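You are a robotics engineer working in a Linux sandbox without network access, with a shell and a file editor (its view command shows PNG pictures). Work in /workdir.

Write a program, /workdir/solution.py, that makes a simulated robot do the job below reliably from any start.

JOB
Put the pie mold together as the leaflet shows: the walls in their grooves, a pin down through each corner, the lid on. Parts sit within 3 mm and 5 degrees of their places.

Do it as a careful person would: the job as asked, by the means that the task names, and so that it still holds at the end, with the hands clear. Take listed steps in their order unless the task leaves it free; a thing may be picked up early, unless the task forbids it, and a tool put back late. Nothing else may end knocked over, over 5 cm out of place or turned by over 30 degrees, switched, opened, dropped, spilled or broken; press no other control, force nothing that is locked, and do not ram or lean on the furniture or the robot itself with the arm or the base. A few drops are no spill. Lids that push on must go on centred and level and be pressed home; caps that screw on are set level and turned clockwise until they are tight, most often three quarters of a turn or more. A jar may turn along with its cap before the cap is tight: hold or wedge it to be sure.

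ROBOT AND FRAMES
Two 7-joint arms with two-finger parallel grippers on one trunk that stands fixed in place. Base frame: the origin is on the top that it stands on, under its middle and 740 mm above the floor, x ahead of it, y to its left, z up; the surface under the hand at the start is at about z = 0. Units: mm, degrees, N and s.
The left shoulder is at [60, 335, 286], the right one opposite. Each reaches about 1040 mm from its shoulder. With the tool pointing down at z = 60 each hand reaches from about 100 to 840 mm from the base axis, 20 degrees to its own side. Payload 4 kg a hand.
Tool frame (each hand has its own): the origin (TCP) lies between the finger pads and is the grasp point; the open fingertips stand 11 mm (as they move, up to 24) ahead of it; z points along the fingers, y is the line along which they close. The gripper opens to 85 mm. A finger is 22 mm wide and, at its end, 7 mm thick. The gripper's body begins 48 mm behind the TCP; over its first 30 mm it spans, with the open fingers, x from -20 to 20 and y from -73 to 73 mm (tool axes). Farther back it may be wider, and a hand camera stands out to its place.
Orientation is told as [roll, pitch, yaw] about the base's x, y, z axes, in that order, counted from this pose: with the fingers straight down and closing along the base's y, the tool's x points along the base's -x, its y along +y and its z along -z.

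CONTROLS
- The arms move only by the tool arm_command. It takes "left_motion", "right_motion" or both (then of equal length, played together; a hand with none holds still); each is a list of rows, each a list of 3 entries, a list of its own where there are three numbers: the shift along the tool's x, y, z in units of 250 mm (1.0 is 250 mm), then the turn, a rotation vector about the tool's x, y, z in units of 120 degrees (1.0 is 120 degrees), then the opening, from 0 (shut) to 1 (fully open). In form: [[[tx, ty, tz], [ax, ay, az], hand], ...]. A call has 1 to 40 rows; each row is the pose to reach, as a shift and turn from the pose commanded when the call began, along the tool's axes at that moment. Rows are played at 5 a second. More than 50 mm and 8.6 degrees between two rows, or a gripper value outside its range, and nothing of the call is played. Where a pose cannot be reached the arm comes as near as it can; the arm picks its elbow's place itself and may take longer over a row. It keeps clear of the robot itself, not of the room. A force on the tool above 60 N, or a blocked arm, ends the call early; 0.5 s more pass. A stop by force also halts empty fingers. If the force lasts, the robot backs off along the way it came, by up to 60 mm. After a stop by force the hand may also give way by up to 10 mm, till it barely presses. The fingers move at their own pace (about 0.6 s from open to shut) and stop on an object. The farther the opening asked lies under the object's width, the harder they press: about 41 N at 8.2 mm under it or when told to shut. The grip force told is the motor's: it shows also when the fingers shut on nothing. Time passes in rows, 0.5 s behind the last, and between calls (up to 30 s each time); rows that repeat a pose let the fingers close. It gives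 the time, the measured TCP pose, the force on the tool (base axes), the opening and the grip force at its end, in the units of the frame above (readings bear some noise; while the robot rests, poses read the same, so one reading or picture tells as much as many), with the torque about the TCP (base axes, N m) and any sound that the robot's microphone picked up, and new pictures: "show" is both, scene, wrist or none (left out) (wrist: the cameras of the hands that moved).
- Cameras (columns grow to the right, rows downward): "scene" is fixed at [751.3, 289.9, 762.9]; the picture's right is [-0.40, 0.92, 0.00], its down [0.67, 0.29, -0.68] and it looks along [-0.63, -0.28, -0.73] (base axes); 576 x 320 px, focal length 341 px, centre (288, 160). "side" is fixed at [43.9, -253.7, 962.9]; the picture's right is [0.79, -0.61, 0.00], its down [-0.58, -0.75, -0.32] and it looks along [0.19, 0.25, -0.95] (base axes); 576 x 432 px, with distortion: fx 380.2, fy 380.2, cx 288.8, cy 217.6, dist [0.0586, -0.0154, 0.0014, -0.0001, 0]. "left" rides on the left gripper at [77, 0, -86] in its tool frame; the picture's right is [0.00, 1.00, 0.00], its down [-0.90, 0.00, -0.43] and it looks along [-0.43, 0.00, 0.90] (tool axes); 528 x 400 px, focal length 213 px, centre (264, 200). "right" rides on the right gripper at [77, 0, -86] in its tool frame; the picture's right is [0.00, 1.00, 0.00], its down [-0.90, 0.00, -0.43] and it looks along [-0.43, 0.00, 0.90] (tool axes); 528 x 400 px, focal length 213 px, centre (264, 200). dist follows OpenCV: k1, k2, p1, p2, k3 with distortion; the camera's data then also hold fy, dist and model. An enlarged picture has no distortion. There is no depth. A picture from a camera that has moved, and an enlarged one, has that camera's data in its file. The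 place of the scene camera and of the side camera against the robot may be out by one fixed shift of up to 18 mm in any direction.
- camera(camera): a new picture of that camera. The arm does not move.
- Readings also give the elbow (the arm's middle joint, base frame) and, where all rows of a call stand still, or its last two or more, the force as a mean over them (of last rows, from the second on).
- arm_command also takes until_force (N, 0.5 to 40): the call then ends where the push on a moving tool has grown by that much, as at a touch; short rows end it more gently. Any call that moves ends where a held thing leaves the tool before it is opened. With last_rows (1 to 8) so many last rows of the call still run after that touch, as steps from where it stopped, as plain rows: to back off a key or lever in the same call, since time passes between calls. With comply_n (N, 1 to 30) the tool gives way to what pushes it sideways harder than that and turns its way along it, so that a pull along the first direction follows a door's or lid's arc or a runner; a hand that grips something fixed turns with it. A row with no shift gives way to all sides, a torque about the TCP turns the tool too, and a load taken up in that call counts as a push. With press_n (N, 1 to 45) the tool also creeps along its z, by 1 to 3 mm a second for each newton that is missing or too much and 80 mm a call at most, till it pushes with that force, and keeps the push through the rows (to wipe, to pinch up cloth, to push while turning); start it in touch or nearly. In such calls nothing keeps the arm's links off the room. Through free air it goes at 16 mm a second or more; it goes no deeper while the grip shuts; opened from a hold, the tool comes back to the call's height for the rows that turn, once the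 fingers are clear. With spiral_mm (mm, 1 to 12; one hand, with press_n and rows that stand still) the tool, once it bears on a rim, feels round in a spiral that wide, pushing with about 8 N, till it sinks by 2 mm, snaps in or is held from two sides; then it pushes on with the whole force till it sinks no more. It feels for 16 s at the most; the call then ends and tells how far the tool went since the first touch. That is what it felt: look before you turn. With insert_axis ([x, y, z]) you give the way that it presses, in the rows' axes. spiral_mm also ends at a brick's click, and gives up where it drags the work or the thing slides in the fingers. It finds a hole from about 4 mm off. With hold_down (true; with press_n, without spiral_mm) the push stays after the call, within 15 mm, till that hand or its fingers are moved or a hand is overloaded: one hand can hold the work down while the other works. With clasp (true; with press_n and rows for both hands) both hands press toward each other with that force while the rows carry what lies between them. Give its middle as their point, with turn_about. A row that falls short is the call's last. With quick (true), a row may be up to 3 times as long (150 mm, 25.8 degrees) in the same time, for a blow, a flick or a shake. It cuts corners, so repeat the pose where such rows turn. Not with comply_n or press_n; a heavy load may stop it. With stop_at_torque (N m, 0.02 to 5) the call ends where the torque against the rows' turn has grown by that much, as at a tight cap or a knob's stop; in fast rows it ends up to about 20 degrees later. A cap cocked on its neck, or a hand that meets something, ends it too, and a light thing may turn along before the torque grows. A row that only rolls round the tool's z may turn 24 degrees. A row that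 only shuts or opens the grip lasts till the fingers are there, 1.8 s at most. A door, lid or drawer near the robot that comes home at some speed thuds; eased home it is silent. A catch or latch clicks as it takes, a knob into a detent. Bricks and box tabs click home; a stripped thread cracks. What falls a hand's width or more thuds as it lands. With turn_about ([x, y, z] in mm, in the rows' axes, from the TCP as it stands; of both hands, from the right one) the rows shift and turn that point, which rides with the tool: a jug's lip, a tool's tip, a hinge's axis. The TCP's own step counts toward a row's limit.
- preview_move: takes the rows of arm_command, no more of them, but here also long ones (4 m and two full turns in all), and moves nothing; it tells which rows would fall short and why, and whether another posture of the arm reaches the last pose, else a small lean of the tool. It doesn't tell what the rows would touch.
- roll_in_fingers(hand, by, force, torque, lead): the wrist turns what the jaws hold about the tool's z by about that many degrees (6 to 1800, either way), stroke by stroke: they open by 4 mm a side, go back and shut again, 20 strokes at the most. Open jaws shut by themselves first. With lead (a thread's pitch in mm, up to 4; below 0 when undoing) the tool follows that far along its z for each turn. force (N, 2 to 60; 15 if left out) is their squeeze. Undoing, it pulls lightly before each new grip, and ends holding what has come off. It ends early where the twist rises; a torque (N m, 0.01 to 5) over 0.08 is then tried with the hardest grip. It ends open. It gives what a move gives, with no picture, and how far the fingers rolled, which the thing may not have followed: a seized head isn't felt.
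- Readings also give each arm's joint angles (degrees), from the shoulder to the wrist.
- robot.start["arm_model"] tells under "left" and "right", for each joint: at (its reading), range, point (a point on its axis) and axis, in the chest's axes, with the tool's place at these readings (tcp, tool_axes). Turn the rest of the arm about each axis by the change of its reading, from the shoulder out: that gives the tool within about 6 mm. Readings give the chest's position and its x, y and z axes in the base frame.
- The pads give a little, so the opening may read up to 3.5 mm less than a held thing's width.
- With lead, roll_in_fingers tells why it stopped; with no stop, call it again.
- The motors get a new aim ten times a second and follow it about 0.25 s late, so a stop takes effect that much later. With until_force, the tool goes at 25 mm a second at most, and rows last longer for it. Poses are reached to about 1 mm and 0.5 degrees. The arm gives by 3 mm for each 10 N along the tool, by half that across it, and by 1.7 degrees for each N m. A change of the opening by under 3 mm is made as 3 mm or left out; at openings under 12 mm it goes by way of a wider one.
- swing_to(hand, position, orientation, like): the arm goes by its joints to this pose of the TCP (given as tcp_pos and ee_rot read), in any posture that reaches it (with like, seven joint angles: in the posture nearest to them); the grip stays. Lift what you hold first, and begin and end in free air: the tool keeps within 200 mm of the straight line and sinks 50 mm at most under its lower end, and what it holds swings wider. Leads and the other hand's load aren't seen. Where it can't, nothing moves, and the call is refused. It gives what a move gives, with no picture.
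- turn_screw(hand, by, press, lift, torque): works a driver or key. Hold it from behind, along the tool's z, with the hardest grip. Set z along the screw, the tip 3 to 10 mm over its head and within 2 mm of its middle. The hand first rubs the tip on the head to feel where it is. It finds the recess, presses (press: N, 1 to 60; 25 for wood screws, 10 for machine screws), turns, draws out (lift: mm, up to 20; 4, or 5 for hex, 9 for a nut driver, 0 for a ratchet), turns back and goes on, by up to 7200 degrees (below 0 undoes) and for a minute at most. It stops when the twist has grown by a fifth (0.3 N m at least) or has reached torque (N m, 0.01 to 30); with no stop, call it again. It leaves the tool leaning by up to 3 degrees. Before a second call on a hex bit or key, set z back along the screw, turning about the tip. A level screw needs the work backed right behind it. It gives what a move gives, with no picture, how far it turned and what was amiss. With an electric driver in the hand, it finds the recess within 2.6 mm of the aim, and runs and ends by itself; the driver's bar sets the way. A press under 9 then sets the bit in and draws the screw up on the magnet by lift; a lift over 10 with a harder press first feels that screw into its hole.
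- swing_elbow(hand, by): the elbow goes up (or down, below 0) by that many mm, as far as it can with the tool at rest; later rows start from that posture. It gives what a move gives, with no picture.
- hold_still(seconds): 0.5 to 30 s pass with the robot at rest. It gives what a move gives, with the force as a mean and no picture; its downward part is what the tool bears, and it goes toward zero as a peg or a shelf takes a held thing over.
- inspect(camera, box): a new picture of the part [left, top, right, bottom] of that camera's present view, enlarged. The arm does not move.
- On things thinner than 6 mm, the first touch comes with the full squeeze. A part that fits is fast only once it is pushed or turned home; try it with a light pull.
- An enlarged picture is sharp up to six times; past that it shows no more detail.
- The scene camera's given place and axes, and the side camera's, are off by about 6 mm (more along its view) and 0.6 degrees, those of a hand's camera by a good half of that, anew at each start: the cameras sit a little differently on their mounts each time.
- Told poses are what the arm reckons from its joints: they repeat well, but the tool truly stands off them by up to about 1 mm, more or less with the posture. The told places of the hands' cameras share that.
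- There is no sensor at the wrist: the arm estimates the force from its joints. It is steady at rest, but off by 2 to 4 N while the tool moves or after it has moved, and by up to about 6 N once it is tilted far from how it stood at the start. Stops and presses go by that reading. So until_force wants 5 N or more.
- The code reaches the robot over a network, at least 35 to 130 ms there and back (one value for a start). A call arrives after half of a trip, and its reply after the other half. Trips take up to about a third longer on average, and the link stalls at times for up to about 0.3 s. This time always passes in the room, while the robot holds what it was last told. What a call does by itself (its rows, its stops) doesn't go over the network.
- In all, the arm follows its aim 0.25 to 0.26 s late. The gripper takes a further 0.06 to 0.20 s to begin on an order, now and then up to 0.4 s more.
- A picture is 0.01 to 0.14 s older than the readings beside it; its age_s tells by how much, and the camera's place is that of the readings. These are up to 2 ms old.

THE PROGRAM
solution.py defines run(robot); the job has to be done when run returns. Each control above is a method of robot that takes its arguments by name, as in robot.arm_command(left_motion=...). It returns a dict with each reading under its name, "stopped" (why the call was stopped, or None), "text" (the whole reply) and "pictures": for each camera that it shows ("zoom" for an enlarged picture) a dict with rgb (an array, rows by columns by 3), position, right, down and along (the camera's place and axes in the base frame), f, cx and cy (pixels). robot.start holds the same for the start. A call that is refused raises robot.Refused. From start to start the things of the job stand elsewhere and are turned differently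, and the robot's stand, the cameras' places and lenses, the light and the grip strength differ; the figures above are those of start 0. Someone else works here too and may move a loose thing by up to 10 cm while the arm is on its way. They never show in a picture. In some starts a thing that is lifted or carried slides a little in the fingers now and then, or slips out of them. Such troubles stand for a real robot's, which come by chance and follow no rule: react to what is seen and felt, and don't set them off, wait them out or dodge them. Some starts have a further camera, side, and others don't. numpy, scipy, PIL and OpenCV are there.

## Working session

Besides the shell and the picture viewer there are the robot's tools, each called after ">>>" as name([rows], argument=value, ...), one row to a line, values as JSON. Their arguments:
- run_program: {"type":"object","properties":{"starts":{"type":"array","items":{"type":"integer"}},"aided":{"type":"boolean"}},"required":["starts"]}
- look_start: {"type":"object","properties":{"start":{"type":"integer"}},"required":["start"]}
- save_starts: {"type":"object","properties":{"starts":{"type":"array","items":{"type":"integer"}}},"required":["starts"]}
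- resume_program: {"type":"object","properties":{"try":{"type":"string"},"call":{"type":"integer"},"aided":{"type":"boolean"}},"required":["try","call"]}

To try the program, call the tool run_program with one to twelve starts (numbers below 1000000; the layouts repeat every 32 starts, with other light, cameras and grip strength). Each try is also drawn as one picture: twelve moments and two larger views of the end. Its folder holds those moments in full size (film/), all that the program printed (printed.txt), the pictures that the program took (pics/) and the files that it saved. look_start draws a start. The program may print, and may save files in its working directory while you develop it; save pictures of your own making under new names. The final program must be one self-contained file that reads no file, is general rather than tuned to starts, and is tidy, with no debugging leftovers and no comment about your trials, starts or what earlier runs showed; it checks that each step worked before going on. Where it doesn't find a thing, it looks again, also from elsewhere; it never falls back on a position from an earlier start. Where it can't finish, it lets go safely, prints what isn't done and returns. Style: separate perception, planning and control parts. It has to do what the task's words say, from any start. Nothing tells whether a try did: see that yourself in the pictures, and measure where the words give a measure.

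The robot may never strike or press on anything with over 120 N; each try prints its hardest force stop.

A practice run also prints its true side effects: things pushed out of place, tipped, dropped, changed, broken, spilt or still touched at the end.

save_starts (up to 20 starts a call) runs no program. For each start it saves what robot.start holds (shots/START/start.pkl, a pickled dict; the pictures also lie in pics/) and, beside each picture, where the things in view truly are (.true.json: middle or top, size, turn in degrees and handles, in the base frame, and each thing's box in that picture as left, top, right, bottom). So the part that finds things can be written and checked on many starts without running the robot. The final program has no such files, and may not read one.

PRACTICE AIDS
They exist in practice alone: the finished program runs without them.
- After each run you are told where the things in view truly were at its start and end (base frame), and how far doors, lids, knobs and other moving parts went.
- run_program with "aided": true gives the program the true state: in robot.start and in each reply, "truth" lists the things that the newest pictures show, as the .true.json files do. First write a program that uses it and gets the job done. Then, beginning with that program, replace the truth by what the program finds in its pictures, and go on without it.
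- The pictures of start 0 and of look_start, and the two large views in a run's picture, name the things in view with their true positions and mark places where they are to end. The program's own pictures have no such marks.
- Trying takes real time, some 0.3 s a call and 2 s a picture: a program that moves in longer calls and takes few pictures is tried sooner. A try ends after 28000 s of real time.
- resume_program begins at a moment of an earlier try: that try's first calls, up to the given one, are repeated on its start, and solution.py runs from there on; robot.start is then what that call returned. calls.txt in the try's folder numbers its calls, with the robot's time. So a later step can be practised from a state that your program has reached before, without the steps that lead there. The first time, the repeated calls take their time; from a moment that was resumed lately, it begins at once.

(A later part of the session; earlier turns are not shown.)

```bash
cd /workdir; cat src/40_search.py
```

```text
# ======================================================================================
# Perception: searching the table for the parts
# ======================================================================================

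def resting(shape, axes, floor):
    """The pose with these axes that has the shape's middle over the origin and its lowest point on floor."""
    middle = axes @ shape.centre
    return pose([-middle[0], -middle[1], floor - (shape.skeleton @ axes[2]).min()], axes)


def stances(shape):
    """The ways in which a part may stand or lie."""
    if shape is LEAFLET:
        return [pose(3 * Z, turn(X, -30))]
    if shape not in NAMES:
        return [np.eye(4)]
    leans = {LID: (0,), LONG_WALL: (0, 95, -90), SHORT_WALL: (0, 95, -80)}[shape]
    return [resting(shape, turn(X, lean), floor) for lean in leans for floor in (0, BOARD_TOP)]


def level_edges(shape, stance, count=64):
    """An even choice of the level edges that show from above."""
    eyes = [apply(inverse(stance), [x, y, 450.0]) for x in (-150, 150) for y in (-150, 150)]
    points, along, _ = (np.concatenate(column) for column in zip(*map(shape.outline, eyes)))
    points, along = apply(stance, points), along @ stance[:3, :3].T
    level = np.flatnonzero((np.abs(along[:, 2]) < 0.3) & (points[:, 2] < 100))
    picked = level[np.linspace(0, len(level) - 1, count).astype(int)]
    return points[picked], along[picked]


def unexplained_edges(view, bodies):
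    """The view's edge pixels, and their directions, that belong to none of the bodies."""
    taken = np.zeros(view.size[::-1], np.uint8)
    for body in filter(view.may_see, bodies):
        _, pixels, normals, depth, _ = view.outline(body, bodies)
        reach = normals[:, ::-1] * [-0.6, 0.6] * (body.shape.spacing * view.focal / depth)[:, None]
        cv2.polylines(taken, np.stack([pixels - reach, pixels + reach], 1).round().astype(np.int32), False, 1, 3)
    pixels, tangents = view.edgels
    keep = taken[pixels[:, 1].astype(int), pixels[:, 0].astype(int)] == 0
    return pixels[keep], tangents[keep]


class Relief:
    """Where the views agree that a level edge runs, cell by cell over a piece of the table."""

    CELL, STOREY = 3.0, 6.0

    def __init__(self, views, region, known):
        self.low, self.known = np.asarray(region[0], float), known
        self.size = np.ceil((region[1] - self.low) / self.CELL).astype(int)
        self.shots = {}
        for view in views:
            self.shots.setdefault(view.shot, {})[view] = unexplained_edges(view, known)
        self.levels = {}

    def level(self, storey):
        if storey not in self.levels:
            height = storey * self.STOREY
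            coarse = np.maximum(self.size // 6, 2)
            spots = np.dstack(np.meshgrid(*((np.arange(n) + 0.5) / n for n in coarse))) * self.size * self.CELL + self.low
            spots = np.insert(spots.reshape(-1, 2), 2, height, axis=1)
            large = [body for body in self.known if body.shape.bounds[1, 2] > 150]
            votes, voters = np.zeros((DIRECTIONS, *self.size[::-1]), np.float32), np.float32(1)
            for edges in self.shots.values():
                seen = np.any([view.sees(spots, large) for view in edges], 0).reshape(coarse[::-1])
                if seen.any():
                    seen = cv2.resize(seen.astype(np.float32), tuple(self.size))
                    votes += self._laid_out(edges, height) * seen
                    voters = voters + seen
            self.levels[storey] = votes / voters
        return self.levels[storey]

    def _laid_out(self, edges, height):
        """The edges of one shot on a level, less what their clutter would match by chance."""
        layers = np.zeros((DIRECTIONS, *self.size[::-1]), np.float32)
        for view, (pixels, tangents) in edges.items():
            points = view.on_level(pixels, height)[:, :2]
            along = view.on_level(pixels + tangents, height)[:, :2] - points
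            cells = np.round((points - self.low) / self.CELL).astype(int)
            inside = ((cells >= 0) & (cells < self.size)).all(1)
            for slack in (-0.3, 0.3):
                layers[direction_bin(along[inside], slack), cells[inside, 1], cells[inside, 0]] = 1
        for layer in layers:
            layer[:] = np.minimum(2.2 * cv2.GaussianBlur(layer, (0, 0), 1.0), 1)
            layer -= 0.7 * cv2.blur(layer, (13, 13))
        return layers

    def candidates(self, shape, stance, count):
        """The bodies, in a stance shifted and turned on the table, that fit the edges best."""
        points, along = level_edges(shape, stance)
        pad = int(np.abs(points[:, :2]).max() * 1.5 / self.CELL) + 1
        storeys = np.round(points[:, 2] / self.STOREY).astype(int)
        padded = {s: np.pad(self.level(s), ((0, 0), (pad, pad), (pad, pad))) for s in set(storeys)}
        yaws = np.arange(0, 180 if shape in (BASE, LID) else 360, np.clip(400 / shape.radius, 2, 7.5))
        fits = np.zeros((len(yaws), *self.size[::-1]), np.float32)
        for fit, yaw in zip(fits, yaws):
            axes = turn(Z, yaw)
            cells = np.round((points @ axes.T)[:, :2] / self.CELL).astype(int) + pad
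            for storey, direction, (x, y) in zip(storeys, direction_bin(along @ axes.T), cells):
                fit += padded[storey][direction, y:y + self.size[1], x:x + self.size[0]]
        found = []
        for _ in range(count):
            index, y, x = np.unravel_index(fits.argmax(), fits.shape)
            found.append(Body(shape, pose([*(self.low + self.CELL * np.array([x, y])), 0], turn(Z, yaws[index])) @ stance))
            near = int(0.4 * shape.radius / self.CELL)
            fits[(index + np.arange(-4, 5)) % len(yaws), max(y - near, 0):y + near, max(x - near, 0):x + near] = 0
        return found


def edge_match(views, bodies, tolerance, others=(), pivot=np.zeros(3), twists=np.zeros((1, 6)), count=80):
    """How well the bodies' outlines lie on edges, after each of the twists about the pivot."""
    axes = Rotation.from_rotvec(twists[:, 3:], degrees=True).as_matrix()
    found, total = np.zeros(len(twists)), len(bodies[0].shape.edges) / 8
    for view, body in itertools.product(views, bodies):
        points, _, normals, depth, weights = view.outline(body, others)
        if len(points) < 8:
            continue
        share = max(1.0, len(points) / count)
        picked = np.arange(0, len(points) - 0.5, share).astype(int)
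        back = inverse(view.shot.pose)
        local = (points[picked] - pivot) @ (back[:3, :3] @ axes).transpose(0, 2, 1) + apply(back, pivot + twists[:, :3])[:, None]
        pixels = np.clip(np.round(view.middle + view.focal * local[..., :2] / local[..., 2:]), 0, view.size - 1).astype(int)
        away = view.chamfer[direction_bin(normals[picked, ::-1] * [1, -1]), pixels[..., 1], pixels[..., 0]] / 4
        spread = np.maximum(tolerance * view.focal / depth[picked], 1.0)
        found += share * (1 / (1 + (away / spread) ** 2)) @ weights[picked]
        total += share * weights[picked].sum()
    return found / total


def shake_into_place(bodies, views, belief, tolerances, others=(), samples=200):
    """A random search that moves the bodies together and narrows down on the best match. Gives that match."""
    random = np.random.default_rng(0)
    cover, gone, pivot = belief.scatter @ belief.scatter.T, np.zeros(6), belief.pivot
    stiffness = belief.stiffness(pivot)
    for tolerance in tolerances:
        twists = random.multivariate_normal(np.zeros(6), cover, samples)
        twists[0] = 0
        match = edge_match(views, bodies, tolerance, others, pivot + gone[:3], twists)
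        stray = (((gone + twists) @ stiffness) * (gone + twists)).sum(1)
        best = twists[np.argsort(0.002 * stray - match)[:samples // 10]]
        step = np.average(best, 0, weights=1 / (1 + np.arange(len(best))))
        for body in bodies:
            body.pose = twisted_about(body.pose, step, pivot + gone[:3])
        cover, gone = 0.3 * cover + 0.7 * np.cov(best.T) + 0.3 * np.outer(step, step), gone + step
    return match.max()


def camera_error(views, tool):
    """How the camera truly sits against the place told for it, from views of the open fingers."""
    told, spreads = views[0].shot.pose, np.array([3, 3, 6, 0.35, 0.35, 0.35])
    fits = [Body(OPEN_FINGERS, shifted(tool, depth * told[:3, 2])) for depth in (-7, 0, 7)]
    for fingers in fits:
        shake_into_place([fingers], views, Belief(tool, spreads, told), np.geomspace(3, 0.4, 10), samples=400)
        adjust([fingers], views, Belief(tool, 3 * spreads, told), np.geomspace(0.6, 0.2, 8))
    best = max(fits, key=lambda fingers: edge_match(views, [fingers], 0.4)[0])
    return inverse(told) @ tool @ inverse(best.pose) @ told


def best_views(views, body, count, others=()):
    """The views that show the body largest, one from each shot."""
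    def worth(view):
        points = apply(body.pose, body.shape.skeleton[::max(1, len(body.shape.skeleton) // 20)])
        return view.sees(points, others).mean() ** 2 * view.focal / np.linalg.norm(view.eye - body.centre)

    ranked = sorted(((worth(view), i) for i, view in enumerate(views) if view.may_see(body)), reverse=True)
    chosen = {}
    for value, index in ranked:
        if value > 0.15 * ranked[0][0]:
            chosen.setdefault(views[index].shot, views[index])
    return list(chosen.values())[:count]


def overlap(first, second):
    """Whether two bodies claim the same room."""
    if np.linalg.norm(first.centre - second.centre) > first.shape.radius + second.shape.radius:
        return False
    inside = np.abs(apply(inverse(second.pose) @ first.pose, first.shape.skeleton) - second.shape.centre)
    return (inside < (second.shape.bounds[1] - second.shape.bounds[0]) / 2 + 2).all(1).mean() > 0.3


def before_leaflet(points, known):
    """Whether the points are neither in the leaflet nor beyond it, where the table ends."""
    return all(other.clearance(points) >= 1 and apply(inverse(level(other.pose)), points)[:, 1].max() < BACKDROP.bounds[0, 1]
               for other in known if other.shape is LEAFLET)


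def plausible(body, known):
    """Whether the body rests on or near the table without cutting through it or the known bodies."""
    cloud = body.cloud
    cuts = [(other.shape.distance(apply(inverse(other.pose), cloud)) < min(-1.2, 2 - other.shape.spacing / 2)).mean()
            for other in known if other is not body and other.clearance(cloud) < 0]
    return -5 < cloud[:, 2].min() < 75 and sum(cuts) < 0.03 and before_leaflet(cloud, known)


def fit_load(load, pads, views, others, slides=()):
    """The load where views show it in the fingers. If slides are given, it may have slid down by one of them or tipped."""
    pin, spin, steady = load.shape is PIN, 3.0 if load.shape is LID else 0.2, len(slides) == 0
    across = unit(pads[:3, 1] * [1, 1, 0])
    upright = pose(pads[:3, 3], np.stack([np.cross(across, Z), across, Z], 1))

    def fit(slide, tip, along, down, pitch):
        body = Body(load.shape, twisted_about(load.pose, np.concatenate([-slide * Z, tip * across]), pads[:3, 3]))
        belief = Belief(body.pose, (0.1 if pin and not steady else along, 0.25, down, 0.3, 0.05 if pin else pitch, spin), upright)
        adjust([body], views, belief, [*np.geomspace(1.6, 0.3, 7), 0.3, 0.25, 0.25], others, trust_size=not pin)
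        body.match = edge_match(views, [body], 0.35, others, count=300)[0]
        return body

    if steady:
        return fit(0, 0, 1.5, 0.2, 0.3)
    held = fit(0, 0, 1.0, 0.7, 0.6)
    moved = [fit(slide, 0, 1.2, 6, 0.7) for slide in slides]
    moved += [fit(0, tip, 1.2, 2, 5) for tip in (-15, -10, -5, 5, 10, 15) if not pin]
    moved = [body for body in moved if (load.centre - body.centre)[2] < max(slides) + 3]
    best = max([held, *moved], key=lambda body: body.match)
    shift, swivel = np.linalg.norm(best.centre - held.centre), gap(best.pose, held.pose)[1]
    log("   load held %.2f" % held.match, "slid", [("%.2f" % b.match, "%.1f" % (b.centre - load.centre)[2]) for b in moved])  # DEV
    return best if shift > 2.5 or swivel > 2 or best.match > held.match + 0.04 else held


def fit_point(pin, pads, view):
    """Tips a held pin between the pads until its point lies where the view shows it."""
    axis, across = pin.pose[:3, 2], pads[:3, 1]
    across = across * np.sign(np.cross(across, axis) @ (view.eye - pin.centre))
    toward = np.cross(across, axis)
    point = pose(pin.pose[:3, 3], np.stack([toward, across, axis], 1))
    points, along = apply(point, PIN_POINT.edges[:, :3]), PIN_POINT.edges[:, 3:6] @ point[:3, :3].T
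    normals = unit(view.project(points + 0.1 * along)[0] - view.project(points)[0])[:, ::-1] * [-1, 1]
    twists = np.array([[0, 0, 0, *(tip * across + lean * toward)] for tip in np.arange(-10, 10, 0.1) for lean in np.arange(-1, 1.05, 0.1)])
    moved = (points - pads[:3, 3]) @ Rotation.from_rotvec(twists[:, 3:], degrees=True).as_matrix().transpose(0, 2, 1) + pads[:3, 3]
    strength = view.edge_strength(view.project(moved)[0], normals)
    sure = strength / (strength + 8 * view.grain)
    cone, right = PIN_POINT.edges[:, 0] > 0, PIN_POINT.edges[:, 1] > 0
    fits = np.prod([sure[:, chosen].mean(1) for chosen in (cone & right, cone & ~right, ~cone)], 0) ** (1 / 3)
    fits /= 1 + (np.linalg.norm(twists, axis=1) / 12) ** 2
    best = twists[fits.argmax()]
    log("   point %.1f %.1f %.2f" % (best[3:] @ across, best[3:] @ toward, fits.max()), "second %.2f" % fits[np.abs((twists - best)[:, 3:] @ across) > 1].max())  # DEV
    if fits.max() > 0.2:
        pin.pose = twisted_about(pin.pose, best, pads[:3, 3])


def fit_mouth(mouth, view, others):
    """Shifts the mouth of a bore, level with the table, onto its picture. Tells whether it shows there."""
    belief = Belief(mouth.pose, (1.7, 1.7, 0.01, 0.01, 0.01, 0.01))
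    shake_into_place([mouth], [view], belief, (1.0, 0.6, 0.4, 0.3), others)
    adjust([mouth], [view], belief, (0.4, 0.3, 0.2, 0.2), others)
    log("   bore", (mouth.pose - belief.anchor)[:2, 3].round(1), "%.2f" % edge_match([view], [mouth], 0.3, others)[0])  # DEV
    return edge_match([view], [mouth], 0.3, others)[0] > 0.35


def flipped(body):
    """The poses in which a wall fills the same room the other way round."""
    return [Body(body.shape, twisted_about(body.pose, np.concatenate([np.zeros(3), 180 * axis]), body.centre)) for axis in body.pose[:3, :3].T]


def rough_belief(body, wide=1.0):
    """How far a thing on the table may truly be from a rough pose."""
    across, spin = 3 * wide, 200 / body.shape.radius * wide
    if body.shape not in (*NAMES, LEAFLET):
        return Belief(level(body.pose), (across, across, 1.0, 0.25, 0.25, spin))
    if body.shape is PIN:
        head, sink = pose(apply(body.pose, PIN_HEAD_MIDDLE * Z)), body.pose[2, 3] - BOARD_TOP
        if body.lean < 30 and -15 < sink < 6:
            return Belief(shifted(body.pose, -sink * Z), (across, across, 0.1, 1.5, 1.5, 6), head)
        return Belief(body.pose, (across, across, across, 6, 6, 6), head)
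    lean = {LEAFLET: 0.7, LID: 2.5}.get(body.shape, 6.0) * wide
    return Belief(body.pose, (across, across, across, lean, lean, spin), pose(body.centre))


def polish(body, views, others, belief=None, finest=1.0):
    """Fits a roughly placed body to the views and notes how well it matches."""
    belief = belief or rough_belief(body)
    views = best_views(views, body, 6, others) if len(views) > 4 else views
    shake_into_place([body], views, belief, np.geomspace(3.5, 1.3 * finest, 7), others)
    adjust([body], views, belief, finest * np.array([1.5, 1.2, 1, 1, 1]), others)
    body.match = edge_match(views, [body], 1.2 * finest, others)[0]
    return body


def right_way_round(body, views, others, finest=1.0):
    """The best fit of a wall among the ways round that it may be."""
    rivals = [polish(rival, views, others, finest=finest) for rival in flipped(body)] if body.shape in WALLS else []
    return max([body, *rivals], key=lambda rival: rival.match)


def search(shape, views, region, known, count=1, hints=(), phantoms=()):
    """Up to count bodies of this shape in the region, the likeliest first, leaving out the known ones.

    What looks like one of the phantoms, which a close look did not find, comes last.
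    """
    def worth(body):
        return body.match - 0.15 * sum(other.shape is shape and np.linalg.norm(other.centre - body.centre) < 8 for other in phantoms)

    if shape is PIN:
        return sorted(search_pins(views, region, known), key=worth, reverse=True)[:count]
    relief = Relief(views, region, known)
    guesses = [body for stance in stances(shape) for body in relief.candidates(shape, stance, 12 if shape is LEAFLET else 2 + 2 * count)]
    guesses += [Body(shape, hint.pose) for hint in hints if hint.shape is shape]
    guesses = [body for body in guesses if not any(overlap(body, other) for other in known)]
    for body in guesses:
        body.match = shake_into_place([body], best_views(views, body, 4, known), rough_belief(body), (3, 2), known, 120)
    guesses = [polish(body, views, known) for body in sorted(guesses, key=lambda body: -body.match)[:1 + 4 * count]]
    guesses = [body for body in guesses if shape is LEAFLET or plausible(body, known)]
    found = []
    while guesses and len(found) < count:
        found.append(right_way_round(max(guesses, key=worth), views, known))
        guesses = [body for body in guesses if not overlap(body, found[-1])]
    return found


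def shows_brass(views, pin, others):
    """The share of the views in which the pin's head, where they can see it, looks like brass."""
    head = apply(pin.pose, [PIN_HEAD_MIDDLE * Z])
    shares = []
    for view in views:
        spots = head + 3.5 * np.array([X, -X, Y, -Y]) @ view.shot.pose[:3, :3].T
        x, y = view.project(spots[view.sees(spots, others)])[0].round().astype(int).T
        shares += list(view.brass[y, x])
    return np.mean(shares) if shares else 0.0


def brass_heads(views, region, known):
    """The middles of the pins' heads that at least two shots agree on, with their votes."""
    screens = [body for body in known if body.shape.bounds[1, 2] > 150]
    points = []
    for view in views:
        _, _, stats, middles = cv2.connectedComponentsWithStats(view.brass.astype(np.uint8))
        for area, middle in zip(stats[1:, cv2.CC_STAT_AREA], middles[1:]):
            line = np.array([view.on_level(middle, height) for height in range(4, 120, 2)])
            size = area * (view.project(line[0])[1] / view.focal) ** 2
            if 50 < size < 1200 and view.sees(line[:1], screens)[0]:
                points.append(line)
    points = np.concatenate(points or [np.zeros((0, 3))])
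    points = points[((points[:, :2] > region[0]) & (points[:, :2] < region[1])).all(1)]
    votes, voters = {}, {}
    for view in views:
        pixels, depth = view.project(points)
        seen = view.sees(points, screens)
        x, y = np.clip(pixels.round(), 0, view.size - 1).astype(int).T
        inside = cv2.distanceTransform(view.brass.astype(np.uint8), cv2.DIST_L2, 3)[y, x] * depth / view.focal
        votes[view.shot] = np.maximum(votes.get(view.shot, 0), seen * np.sqrt(np.minimum(inside / 6, 1)))
        voters[view.shot] = np.maximum(voters.get(view.shot, 0), seen)
    support = sum(votes.values()) / (sum(voters.values()) + 1.0) * (sum(vote > 0 for vote in votes.values()) >= 2)
    heads = []
    while len(points) and support.max() > 0.35:
        best = support.argmax()
        near = np.linalg.norm(points - points[best], axis=1) < 28
        heads.append((points[near & (support > 0.9 * support[best])].mean(0), support[best]))
        support[near] = 0
    return heads


def search_pins(views, region, known):
    """All pins in the region, standing or lying, the likeliest first, leaving out the known ones."""
    pins = []
    for head, support in brass_heads(views, region, known):
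        stands = [np.eye(3)] if head[2] > 40 else [turn(Z, yaw) @ turn(Y, 85) for yaw in range(0, 360, 10)]
        guesses = [Body(PIN, pose(head - PIN_HEAD_MIDDLE * axes[:, 2], axes)) for axes in stands]
        if before_leaflet(head[None], known) and not any(other.shape is PIN and other.clearance(head[None]) < 3 for other in known):
            near = best_views(views, guesses[0], 6, known)
            pin = max(guesses, key=lambda guess: edge_match(near, [guess], 2.5, known)[0])
            polish(pin, views, [*known, Body(SOCKET, pin.pose)] if pin.lean < 30 else known, rough_belief(pin, 0.4))
            pin.match = support
            pins.append(pin)
    return pins
```

```bash
cd /workdir; cat src/45_table.py
```

```text
# ======================================================================================
# Perception: what is known of the things on the table
# ======================================================================================

TABLE_REGION = np.array([(20.0, -500), (880, 600)])
LEAST_MATCH = {LEAFLET: 0.4, BASE: 0.3, LID: 0.35, LONG_WALL: 0.33, SHORT_WALL: 0.33, PIN: 0.43}


class Table:
    """The mold's base, the parts that are in their places on it, the loose parts, and the obstacles."""

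    def __init__(self, arm_roots):
        self.fixtures = [Body(ARM_FOOT, pose(root)) for root in arm_roots] + [Body(TRUNK, np.eye(4))]
        self.leaflet, self.base, self.clutter = None, None, None
        self.sockets, self.loose, self.phantoms, self.placed = [], [], [], {}

    @property
    def mold(self):
        return [self.base, *self.placed.values()] if self.base else []

    @property
    def due(self):
        """The kind of part whose turn it is, or None once all are in place."""
        return next((place.shape for place in PLACES if place not in self.placed), None)

    def bodies(self, *left_out):
        stand = [self.leaflet, Body(EASEL, level(self.leaflet.pose))] if self.leaflet else []
        return [body for body in (*self.fixtures, *stand, *self.sockets, *self.mold, *self.loose) if body not in left_out]

    def obstacles(self, *left_out):
        """The bodies, and a screen behind the leaflet, where the table ends and furniture may stand."""
        return self.bodies(*left_out) + ([Body(BACKDROP, level(self.leaflet.pose))] if self.leaflet else [])

    def goal(self, place, spin=0.0):
        return self.base.pose @ place.pose @ pose(axes=turn(Z, spin))

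    def nearest_goal(self, place, part):
        return min((self.goal(place, spin) for spin in place.turns), key=lambda goal: gap(goal, part.pose)[1])

    def mouth(self, place):
        """Where a pin enters the upper knuckle on its way to this place, given how the short wall truly stands."""
        wall = next(self.placed[earlier] for earlier in place.footing if earlier.shape is SHORT_WALL)
        tops = apply(wall.pose, SHORT_WALL.knuckle_top * [[1, 1, 1], [-1, 1, 1]])
        top = min(tops, key=lambda top: np.linalg.norm(top - self.goal(place)[:3, 3]))
        return Body(KNUCKLE_MOUTH, pose((*top[:2], GROOVE_FLOOR + SHORT_WALL.knuckle_top[2])))

    def open_places(self, shape):
        return [place for place in PLACES if place.shape is shape and place not in self.placed]

    def goals(self, shape):
        return [self.goal(place, spin) for place in self.open_places(shape) for spin in place.turns]

    def missing(self, shape, held=()):
        return max(0, len(self.open_places(shape)) - sum(part.shape is shape for part in (*self.loose, *held)))

    def in_the_way(self):
        """The loose parts that lie where the mold is to grow."""
        return [part for part in self.loose if Body(MOLD_ROOM, self.base.pose).clearance(part.cloud) < 4]

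    def roughness(self, part):
        """How much of the table under the part showed edges in the last survey; infinite where the table may have ended."""
        low, high = part.shape.bounds + [[-6], [6]]
        spread = np.stack(np.meshgrid(*(np.arange(a, b + 3, 4.0) for a, b in zip(low, high))), -1).reshape(-1, 3)
        x, y = np.round((apply(part.pose, spread)[:, :2] - TABLE_REGION[0]) / Relief.CELL).astype(int).T
        inside = min(x.min(), y.min()) >= 0 and x.max() < self.clutter.shape[1] and y.max() < self.clutter.shape[0]
        return self.clutter[y, x].mean() if inside else np.inf

    def free_sockets(self):
        return [socket for socket in self.sockets if all(socket.clearance(part.cloud) > 0 for part in self.loose)]

    # ---------------------------------------------------------------------------- the mold

    def locate_mold(self, views, others=(), spread=1.0, finest=1.0):
        """Fits the base with all that is on it. Gives how well they match."""
        others = [*self.bodies(), *others]
        for place, part in self.placed.items():
            part.pose = self.nearest_goal(place, part)
        belief = rough_belief(self.base, spread)
        shake_into_place(self.mold, views, belief, np.geomspace(3.5 * spread, 1.2 * finest, 7), others)
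        adjust(self.mold, views, belief, finest * np.array([1.5, 1.2, 1]), others)
        adjust([self.base], views, Belief(self.base.pose, (0.5, 0.5, 0.5, 0.1, 0.1, 0.3)), [finest] * 3, others)
        for part in self.placed.values():
            play = Belief(part.pose, (0.7, 0.7, 0.4, 0.7, 0.4, 0.4), part.pose)
            adjust([part], views, play, finest * np.array([1.5, 1.2, 1, 1, 1]), others)
        return edge_match(views, self.mold, 1.2 * finest, others)[0]

    def search_mold(self, views):
        """Looks all over the table for the base with what is on it."""
        shape = assembly(self.placed) if self.placed else BASE
        found = search(shape, views, TABLE_REGION, self.bodies(*self.mold), hints=self.mold and [Body(shape, self.base.pose)])
        log("  search mold", [(body.match, body.centre) for body in found])  # DEV
        if found and found[0].match > LEAST_MATCH[BASE]:
            for part in self.placed.values():
                part.pose = found[0].pose @ inverse(self.base.pose) @ part.pose
            self.base = Body(BASE, found[0].pose)

    def sits_in(self, place, part):
        """Whether the part is where it belongs. Pins, and what later parts hold in place, are given more slack."""
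        goal = Body(part.shape, self.nearest_goal(place, part))
        rises = [part.centre - goal.centre] if part.shape is PIN else part.corners - goal.corners
        slack = 1.5 * (part.shape is PIN or any(place in later.footing for later in self.placed))
        log("  sits", descr(part), (part.centre - goal.centre)[:2].round(1), np.max(rises, 0)[2].round(1))  # DEV
        return np.linalg.norm((part.centre - goal.centre)[:2]) < 3 + slack and np.max(rises, 0)[2] < 2.6 + slack and part.lean < 8

    def adopt(self):
        """Counts the loose parts that turn out to sit in their places as placed, and those that lack their footing as loose."""
        for place in PLACES:
            if not all(earlier in self.placed for earlier in place.footing):
                self.loose += [self.placed.pop(place)] if place in self.placed else []
            elif place not in self.placed:
                for part in self.loose:
                    if part.shape is place.shape and gap(self.nearest_goal(place, part), part.pose)[0] < 8 and self.sits_in(place, part):
                        self.placed[place] = part
                        self.loose.remove(part)
                        break

    def check_mold(self, views):
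        """Fits each placed part on its own. Gives the places that are in doubt.

        Each shot is first brought into line with the mold, so that the arm's own errors drop out.
        """
        shots = {}
        for view in views:
            shots.setdefault(view.shot, []).append(view)
        for shot, own in shots.items():
            before = self.base.pose
            self.locate_mold(own, spread=0.6, finest=0.7)
            for earlier in itertools.takewhile(lambda other: other is not shot, shots):
                earlier.pose = self.base.pose @ inverse(before) @ earlier.pose
        for place, part in self.placed.items():
            goal = Body(part.shape, self.nearest_goal(place, part))
            polish(part, views, self.bodies(), Belief(goal.pose, (1.5, 1.5, 2.5, 2, 2, 1), pose(goal.centre)), 0.7)
        return [place for place, part in self.placed.items() if not self.sits_in(place, part) or part.match < 0.28]

    # ---------------------------------------------------------------------------- the loose parts

    def find_leaflet(self, views):
        found = search(LEAFLET, views, TABLE_REGION, self.bodies())
        self.leaflet = found[0] if found and found[0].match > LEAST_MATCH[LEAFLET] else None

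    def take_stock(self, views, held):
        """Finds the loose parts anew in views of the whole table."""
        hints, self.loose = self.loose, []
        for shape in (LID, PIN, LONG_WALL, SHORT_WALL):
            if self.missing(shape, held):
                found = search(shape, views, TABLE_REGION, self.bodies(), self.missing(shape, held), hints, self.phantoms)
                log("  find", [descr(body) for body in found])  # DEV
                self.loose += [body for body in found if body.match > LEAST_MATCH[shape]]
            for pin in self.loose if shape is PIN else ():
                in_socket = pin.shape is PIN and pin.lean < 10 and abs(pin.pose[2, 3] - BOARD_TOP) < 3
                if in_socket and all(socket.clearance(pin.cloud) > 0 for socket in self.sockets):
                    self.sockets.append(Body(SOCKET, pose(apply(pin.pose, SOCKET_DEPTH * Z) - SOCKET_DEPTH * Z)))
        edges = Relief(views, TABLE_REGION, self.bodies()).level(1).max(0) > 0.2
        things = (np.vstack([body.corners[:, :2] for body in self.bodies()]) - TABLE_REGION[0]) / Relief.CELL
        between = cv2.fillConvexPoly(np.zeros(edges.shape, np.uint8), cv2.convexHull(things.astype(np.int32)), 1)
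        self.clutter = np.where(between, edges, np.inf)

    def refresh(self, part, views, finest=0.7):
        """Fits a loose part to close views. Tells whether it is still there."""
        others = self.bodies(part)
        best = right_way_round(polish(Body(part.shape, part.pose), views, others, finest=finest), views, others, finest)
        if part.shape is PIN:
            best.match = shows_brass(views, best, others)
        log("  refresh", descr(best))  # DEV
        snap("refresh", views, [best], others)  # DEV
        if best.match > LEAST_MATCH[part.shape]:
            part.pose, part.match = best.pose, best.match
        return best.match > LEAST_MATCH[part.shape]
```

```bash
cd /workdir; cat src/50_arm.py src/55_plan.py
```

```text
# ======================================================================================
# Planning: the arms' kinematics
# ======================================================================================

class Chain:
    """One arm's joints."""

    def __init__(self, model, chest):
        self.at, self.limits = np.array(model["at"]), np.array(model["range"])
        self.points = apply(chest, model["point"])
        self.axes = unit(np.array(model["axis"]) @ chest[:3, :3].T)
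        self.tool = chest @ pose(model["tcp"], Rotation.from_matrix(np.array(model["tool_axes"]).T).as_matrix())
        self.root = self.points[0] * [1, 1, 0]

    def forward(self, joints):
        """For rows of joint angles: the tool's place and axes, and each joint's point and axis."""
        axes, shift = np.tile(np.eye(3), (len(joints), 1, 1)), np.zeros((len(joints), 3))
        points, directions = [], []
        for point, axis, angle in zip(self.points, self.axes, np.radians(joints - self.at).T):
            points.append(axes @ point + shift)
            directions.append(axes @ axis)
            cross = cross_matrix(axis)
            axes = axes @ (np.eye(3) + np.sin(angle)[:, None, None] * cross + (1 - np.cos(angle))[:, None, None] * (cross @ cross))
            shift = points[-1] - axes @ point
        return axes @ self.tool[:3, 3] + shift, axes @ self.tool[:3, :3], np.stack(points, 1), np.stack(directions, 1)

    def solve(self, targets, joints, rounds=25):
        """Joint angles that reach each target from a first guess each, and whether they do."""
        targets, joints = np.asarray(targets), np.array(joints, float)
        for _ in range(rounds):
            place, axes, points, directions = self.forward(joints)
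            spin = Rotation.from_matrix(targets[:, :3, :3] @ axes.transpose(0, 2, 1)).as_rotvec()
            error = np.hstack([(targets[:, :3, 3] - place) / 300, spin])
            jacobian = np.concatenate([np.cross(directions, place[:, None] - points) / 300, directions], 2)
            square = jacobian.transpose(0, 2, 1) @ jacobian + 0.002 * np.eye(6)
            step = np.degrees(jacobian @ np.linalg.solve(square, error[..., None]))[..., 0]
            joints += step / np.maximum(1, np.abs(step).max(1, keepdims=True) / 30)
        return joints, np.abs(error).max(1) < 0.003

    def strain(self, joints):
        """How awkward postures are; infinite outside the joints' ranges."""
        margin = np.minimum(joints - self.limits[:, 0], self.limits[:, 1] - joints)
        cost = (np.maximum(0, 1 - margin / [30, 20, 30, 12, 30, 15, 50]) ** 2).sum(-1) * 3
        cost += (joints[..., 0] / 150) ** 2 + (joints[..., 2] / 90) ** 2 + (joints[..., 4] / 120) ** 2
        cost += np.maximum(0, 1 - np.abs(joints[..., 5]) / 25) + np.maximum(0, 1 - joints[..., 3] / 40)
        return np.where(margin.min(-1) > 2, cost, np.inf)

    def postures(self, targets, swivels=(0,)):
        """For each target the easiest posture, with the elbow swung out by one of swivels, and its strain."""
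        targets = np.asarray(targets)
        wrists = targets[:, :3, 3] - WRIST_BACK * targets[:, :3, 2] - self.root
        bearing = np.degrees(np.arctan2(wrists[:, 1], wrists[:, 0])) * self.axes[0, 2]
        seeds = np.array([[[b - 0.8 * swivel, 25, swivel, 90, 0, 65, 0] for swivel in swivels] for b in bearing]).reshape(-1, 7)
        targets = np.repeat(targets, len(swivels), 0)
        axes = self.forward(seeds)[1]
        roll = np.einsum("ni,nij->nj", targets[:, :3, 0], axes)
        seeds[:, 6] = np.degrees(np.arctan2(roll[:, 1], roll[:, 0])) * np.sign(self.axes[6] @ self.tool[:3, 2])
        joints, reached = self.solve(targets, seeds)
        joints = (joints + 180) % 360 - 180
        strain = np.where(reached, self.strain(joints), np.inf).reshape(-1, len(swivels))
        return joints.reshape(-1, len(swivels), 7)[np.arange(len(strain)), strain.argmin(1)], strain.min(1)

    def poses(self, joints):
        return [pose(place, axes) for place, axes in zip(*self.forward(np.atleast_2d(joints))[:2])]
# ======================================================================================
# Planning: grasps, viewpoints and routes
# ======================================================================================

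CRUISE = 108.0
REGRASP = 15.0


def tool_down(position=(0, 0, 0), yaw=0.0, pitch=0.0):
    return pose(position, turn(Z, yaw) @ turn(Y, pitch) @ TOOL_DOWN)


def straight(start, goal, step=45.0, spin_step=8.0):
    """Poses from start (left out) to goal, close enough together for rows."""
    twist = twist_between(start, goal)
    count = int(max(1, np.ceil(np.linalg.norm(twist[:3]) / step), np.ceil(np.linalg.norm(twist[3:]) / spin_step)))
    return [twisted(start, twist * (i + 1) / count) for i in range(count)]


class Room:
    """The things that a hand and its load have to keep clear of, and the tool poses at which a step has failed."""

    def __init__(self, bodies, failed=()):
        self.points, self.failed = np.vstack([body.cloud for body in bodies]), failed

    def clearance(self, tools, opening, load=None):
        """The least clearance over the tool's poses; load is a body in the tool's frame."""
        riders = [Body(hand_shape(round(opening)), np.eye(4))] + ([load] if load else [])
        return min(Body(rider.shape, tool @ rider.pose).clearance(self.points) for tool in tools for rider in riders)

    def distrust(self, tool):
        """What it costs to try a pose once more."""
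        return 4 * sum((np.array(gap(tool, failed)) < (8, 6)).all() for failed in self.failed)


def lowest(tool, opening, load=None):
    """The height of the lowest point of a hand and its load."""
    riders = [Body(hand_shape(round(opening)), np.eye(4))] + ([load] if load else [])
    return min(apply(tool @ rider.pose, rider.shape.skeleton)[:, 2].min() for rider in riders)


def crowding(clearance):
    """What it costs to come this near to something."""
    return np.inf if clearance < 1.5 else 40 / clearance ** 1.3


class Grasp:
    """Where the tool stands in a part's frame, how wide the part is there, and how far the fingers open."""

    def __init__(self, pads, approach, closing, depth, width, opening, cost=0.0, lean=0.0, flat=False):
        """pads is the point between the pads, depth how far the fingertips reach past it.

        With lean the hand comes in that much askew, and the part leans over to it as the fingers shut.
        A flat grasp serves only to shift a lying wall or to pass it to the other hand.
        """
        axes = np.stack([np.cross(closing, approach), closing, approach], 1)
        self.tool, self.pads = pose(pads + (depth - fingertip(width)) * approach, axes), pose((fingertip(width) - depth) * Z)
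        self.entry = self.tool @ self.pads @ pose(axes=turn(X, lean)) @ inverse(self.pads)
        self.width, self.opening, self.cost, self.flat = width, opening, cost, flat
        self.release = min(width + 16, FULL_OPENING)

    def clamped(self, load):
        """A load's pose in the tool's frame once the pads have centred it and, unless it is round, lined it up."""
        planned = inverse(self.tool)
        twist = twist_between(self.pads, load.pose @ self.tool @ self.pads) * [1, 0, 1, 0, 1, load.shape is LID]
        return twisted_about(planned, twist, self.pads[:3, 3])


def top_grasps(offsets, pitches=(0,), leans=(0,)):
    """Grasps of a wall by its upper edge."""
    return [Grasp(np.array([offset, 0, WALL_HEIGHT - 14]), turn(Y, pitch) @ -Z, side * Y, 15, WALL_THICKNESS, opening,
                  abs(offset) / 25 + abs(pitch) / 20 + abs(lean) / 5 + (34 - opening) / 30, lean)
            for offset, pitch, lean, side, opening in itertools.product(offsets, pitches, leans, (1, -1), (34, 22))]


def flat_grasps(wall):
    """Grasps of a lying wall by two opposite edges; where it slopes, the hand stays nearly level."""
    down = -np.sign(wall.pose[2, 1]) * Y
    slope = (90 - wall.lean) * np.sign(wall.pose[2, 1])
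    levelled = turn(X, slope - np.clip(slope, -5, 5))
    offsets = (-42, -30, 30, 42) if wall.shape is LONG_WALL else (-16, 0, 16)
    holds = [(np.array([offset, 0, WALL_HEIGHT / 2]), levelled @ down, levelled @ Z, WALL_HEIGHT, 79, abs(offset) / 25) for offset in offsets]
    if wall.shape is SHORT_WALL:
        holds += [(height * Z, down, X, 2 * SHORT_WALL.half_plate, FULL_OPENING, abs(height - 26) / 20) for height in (26, 18)]
    return [Grasp(pads, turn(closing, pitch) @ approach, side * closing, depth, width, opening, cost + abs(pitch) / 6 + 7 - depth, flat=True)
            for pads, approach, closing, width, opening, cost in holds
            for side, pitch, depth in itertools.product((1, -1), (0, -12, 12, -22, 22), (7, 3.5))]


def pin_grasps(pin):
    """Grasps of a pin by its head. The hand leans only to its camera's side, so that the point stays in view."""
    def grasp(closing, pitch, depth, opening, cost):
        return Grasp(PIN_HEAD_MIDDLE * Z, turn(closing, -pitch) @ -Z, closing, depth, PIN_HEAD_WIDTH, opening, cost)

    if pin.lean < 30:
        return [grasp(turn(Z, yaw) @ Y, pitch, 7.5 - pitch / 6, 38, pitch / 8) for yaw in range(0, 360, 30) for pitch in (0, 14)]
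    across = unit(np.cross(pin.pose[2, :3], Z))
    return [grasp(across, pitch, 1.0, opening, abs(pitch - 45) / 20 + (34 - opening) / 20) for pitch in (35, 45, 55, 65) for opening in (34, 22)]


def grasps(part):
    """The ways to take a part as it stands or lies."""
    if part.shape in WALLS and part.lean > 45:
        return flat_grasps(part)
    if part.shape is LONG_WALL:
        return top_grasps((0, -25, 25), (0, -20, 20)) + top_grasps((0, -25, 25), leans=(-12, 12))
    if part.shape is SHORT_WALL:
        return top_grasps((0,), (0, -11, 11, -20, 20)) + top_grasps((0,), (0, -11, 11), (-12, 12, -21, 21))
    if part.shape is LID:
        return [Grasp((LID_HEIGHT - 8) * Z, -Z, turn(Z, yaw) @ Y, 10, KNOB_WIDTH, 50, 0.3 * (yaw % 90 != 0)) for yaw in range(0, 360, 45)]
    return pin_grasps(part)


def reaching_costs(arm, tools):
    """The strain of coming to each pose, and the postures there. The elbow and the last joint have to keep some slack."""
    joints, strain = arm.chain.postures([*tools, *(shifted(tool, 90 * Z) for tool in tools), *(backed_off(tool, 95) for tool in tools)])
    strain[(joints[:, 3] < 14) | (np.abs(joints[:, 6]) > 166)] = np.inf
    return strain.reshape(3, -1).max(0), joints[:len(tools)]


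def picking_cost(tool, grasp, room):
    way = [backed_off(tool, distance) for distance in (0, 20, 45, 90)]
    return grasp.cost + room.distrust(tool) + crowding(min(room.clearance(way, grasp.opening), room.clearance(way[:1], grasp.width) + 1))


def placing_cost(tool, grasp, room):
    return room.distrust(tool) + crowding(room.clearance([tool, shifted(tool, 25 * Z), shifted(tool, 90 * Z)], grasp.release))


def cheapest(options, dear_cost, most=np.inf):
    """The least of options (cost, ...) once dear_cost, which is never below 0, is added; None if all are barred.

    No more than most options that are not barred are compared.
    """
    best, least = None, np.inf
    for cost, *option in sorted(options, key=lambda option: option[0]):
        if cost >= least or most == 0:
            break
        total = cost + dear_cost(*option)
        most -= int(np.isfinite(total))
        if total < least:
            best, least = option, total
    return None if best is None else (least, *best)


def plan_lifts(part, arms, room):
    """(cost, arm, grasp) for each way to pick the part up."""
    ways = [(picking_cost(part.pose @ grasp.entry, grasp, room), grasp) for grasp in grasps(part)]
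    ways = [(cost, grasp) for cost, grasp in ways if np.isfinite(cost)]
    options = []
    for arm in arms if ways else ():
        strains = reaching_costs(arm, [part.pose @ grasp.entry for _, grasp in ways])[0]
        options += [(cost + strain + 0.7 * arm.parked, arm, grasp) for (cost, grasp), strain in zip(ways, strains) if np.isfinite(strain)]
    return options


def plan_transfer(part, lifts, goals, room):
    """The best of the lifts for taking the part to one of the goals in one hand, or None."""
    options = []
    for arm in dict.fromkeys(arm for _, arm, _ in lifts):
        ways = [(cost, grasp, goal) for cost, lifter, grasp in lifts if lifter is arm for goal in goals]
        before = arm.chain.postures([part.pose @ grasp.entry for _, grasp, _ in ways[::len(goals)]])[0]
        strains, after = reaching_costs(arm, [goal @ grasp.tool for _, grasp, goal in ways])
        efforts = strains + np.abs(after - np.repeat(before, len(goals), 0)).max(1) / 200
        options += [(cost + effort, arm, grasp, goal) for (cost, grasp, goal), effort in zip(ways, efforts)]
    best = cheapest(options, lambda arm, grasp, goal: placing_cost(goal @ grasp.tool, grasp, room))
    return best and best[:3]


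def plan_delivery(arm, goals, room):
    """The index of the goal that the arm best brings its load to, or None."""
    tools = [goal @ inverse(arm.load.pose) for goal in goals]
    strains, joints = reaching_costs(arm, tools)
    options = [(strain + np.abs(posture - arm.joints).max() / 200, index) for index, (strain, posture) in enumerate(zip(strains, joints))]
    best = cheapest(options, lambda index: placing_cost(tools[index], arm.grasp, room))


def plan_meeting(shape, giver, hold, taker, goals, room):
    """(cost, the wall's pose, the taker's grasp) for passing on a wall that is held flat, or None."""
    offset = 0 if shape is SHORT_WALL else hold.tool[0, 3] - 52 * np.sign(hold.tool[0, 3])
    giving_hand = Room([Body(hand_shape(round(FULL_OPENING)), hold.tool)])
    takes = [(take.cost + crowding(giving_hand.clearance([take.tool], take.opening)), take) for take in top_grasps([offset])]
    if np.isinf([cost for cost, _ in takes]).all():
        return None
    meetings, options = [], []
    for x, bearing in itertools.product((270, 340), (-25, 0, 25)):
        away = turn(Z, bearing) @ (-giver.side * Y)
        up, facing = unit(away + Z), unit(away - Z) * np.sign(hold.tool[1, 2])
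        meetings.append(pose((x, 0, 190), np.stack([np.cross(facing, up), facing, up], 1)))
    giving = reaching_costs(giver, [meeting @ hold.tool for meeting in meetings])[0]
    for cost, take in takes:
        cost += min(reaching_costs(taker, [goal @ take.tool for goal in goals])[0].min(), 5.0)
        taking = reaching_costs(taker, [backed_off(meeting @ take.tool, 40) for meeting in meetings])[0]
        options += [(cost + strain, meeting, take) for strain, meeting in zip(giving + taking, meetings)]

    def crowded(meeting, take):
        return crowding(room.clearance([backed_off(meeting @ grasp.tool, back) for grasp in (hold, take) for back in (0, 90)], 60) - 10)

    return cheapest(options, crowded)


def plan_pick(part, goals, arms, room):
    """(cost, arm, grasp) for the start of a part's way to one of the goals, if need be by way of the table; or None."""
    def passing(giver, hold):
        return (plan_meeting(part.shape, giver, hold, arms[giver is arms[0]], goals, room) or [np.inf])[0]

    lifts = plan_lifts(part, arms, room)
    ways = [(cost + REGRASP, arm, grasp) for cost, arm, grasp in lifts]
    if lifts and goals:
        ways.append(cheapest(lifts, passing, 6) if lifts[0][2].flat else plan_transfer(part, lifts, goals, room))
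    return min(filter(None, ways), key=lambda way: way[0], default=None)


def plan_rest(arm, arms, table):
    """A pose for the load on a bare spot of the table, from where it can go on to its place; or None."""
    shape, room = arm.load.shape, Room(table.obstacles())
    stance = resting(shape, turn(X, -90 * np.sign(arm.grasp.tool[1, 2]) * arm.grasp.flat), 0)
    mold = Body(MOLD_ROOM, table.base.pose)
    spots = [Body(shape, pose((x, y, 0), turn(Z, yaw)) @ stance)
             for x in range(130, 560, 20) for y in range(-330, 450, 20) for yaw in range(0, 180, 45)]
    spots = [spot for spot in spots if np.isfinite(table.roughness(spot)) and mold.clearance(spot.cloud, 50) > 30]
    spots += [Body(shape, twisted_about(spot.pose, np.array([0, 0, 0, 0, 0, 180]), spot.centre)) for spot in spots]
    tools = [spot.pose @ inverse(arm.load.pose) for spot in spots]
    strains = reaching_costs(arm, tools)[0] if spots else []
    options = [(strain + np.linalg.norm(spot.centre - mold.centre) / 100 + 40 * table.roughness(spot) ** 0.5, spot, tool)
               for strain, spot, tool in zip(strains, spots, tools)]

    def onward(spot, tool):
        cost = crowding(spot.clearance(room.points) - 10) + placing_cost(tool, arm.grasp, room)
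        return cost + (plan_pick(spot, table.goals(shape), arms, room) or [50])[0] if np.isfinite(cost) else cost

    best = cheapest(options, onward, 16)
    return best and best[1].pose


def plan_viewpoint(arm, eyes, points, room):
    """A tool pose that has the camera at one of the eyes (the earlier the better), seeing the points; or None."""
    turns = [tool_down(yaw=yaw, pitch=pitch) for yaw in range(0, 360, 30) for pitch in (-15, 0, 15)]
    tools = [shifted(tool, eye - (tool @ arm.camera)[:3, 3]) for eye in eyes for tool in turns]
    joints, strains = arm.chain.postures(tools)
    options = []
    for index, (tool, posture, strain) in enumerate(zip(tools, joints, strains)):
        pixels = arm.pixels(tool, points)[0] / arm.frame
        seen = ((pixels > 0.02) & (pixels < [0.98, 0.57])).all(1).mean()
        effort = 0 if arm.parked else np.abs(posture - arm.joints).max() / 100
        options.append((strain + effort + 8 * (1 - seen) + 0.6 * (index // len(turns)), tool))
    best = cheapest(options, lambda tool: crowding(room.clearance([tool], FULL_OPENING) - 15))


def lean_and_yaw(tool):
    """A tool's orientation as the shortest lean from straight down (a rotation vector) and a yaw."""
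    lean = unit(np.cross(-Z, tool[:3, 2])) * angle_between(-Z, tool[:3, 2])
    upright = Rotation.from_rotvec(-lean, degrees=True).as_matrix() @ tool[:3, :3] @ TOOL_DOWN
    return lean, heading(upright[:, 0])


def cruise(start, goal, stops, extra_turn, floor, opening, load):
    """A path over the stops (x, y) with everything above floor: up, across while turning, and down."""
    (lean_a, yaw_a), (lean_b, yaw_b) = lean_and_yaw(start), lean_and_yaw(goal)
    spin = (yaw_b - yaw_a + 180) % 360 - 180
    spin -= extra_turn * 360 * np.sign(spin)
    corners = np.array([start[:2, 3], *stops, goal[:2, 3]])
    covered = np.concatenate([[0], np.cumsum(np.linalg.norm(np.diff(corners, axis=0), axis=1) + 1e-6)])
    count = int(max(covered[-1] / 40, abs(start[2, 3] - goal[2, 3]) / 40, (abs(spin) + np.linalg.norm(lean_b - lean_a)) / 7.5)) + 1
    path = [start]
    for share in np.linspace(0, 1, count + 1):
        axes = Rotation.from_rotvec(lean_a + share * (lean_b - lean_a), degrees=True).as_matrix() @ turn(Z, yaw_a + share * spin) @ TOOL_DOWN
        place = [np.interp(share * covered[-1], covered, column) for column in corners.T]
        tool = pose([*place, start[2, 3] + share * (goal[2, 3] - start[2, 3])], axes)
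        tool = shifted(tool, max(0, floor - lowest(tool, opening, load)) * Z)
        path += straight(path[-1], tool) if sum(gap(path[-1], tool)) > 0.5 else []
    return path[1:] + straight(path[-1], goal)


def plan_routes(arm, goal, room):
    """Paths from where the arm is to the goal that are clear and keep its joints easy, the best first."""
    middle = (arm.aim[:2, 3] + goal[:2, 3]) / 2
    detours = [[], [middle + 90 * unit(middle - arm.chain.root[:2])], [(290, 0)], [(360, 120 * arm.side)]]
    for limit, floor, stops, extra_turn in itertools.product((5, 15), (CRUISE, 190, 290), detours, (0, 1)):
        path = cruise(arm.aim, goal, stops, extra_turn, floor, arm.opening, arm.load)
        joints, strains = arm.chain.postures([arm.aim, *path])
        smooth = np.abs(np.diff(np.vstack([arm.joints, joints])[:, 6])).max() < 100
        if smooth and strains[1:].max() < max(limit, strains[0], strains[-1]) + 0.5 and np.isfinite(strains[1:]).all():
            high = [tool for tool in path if lowest(tool, arm.opening, arm.load) > CRUISE - 1]
            needed = min(15, *(room.clearance([tool], arm.opening, arm.load) - 1 for tool in high[:1] + high[-1:])) if high else 0
            if not high or room.clearance(high, arm.opening, arm.load) >= needed:
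                yield path
```

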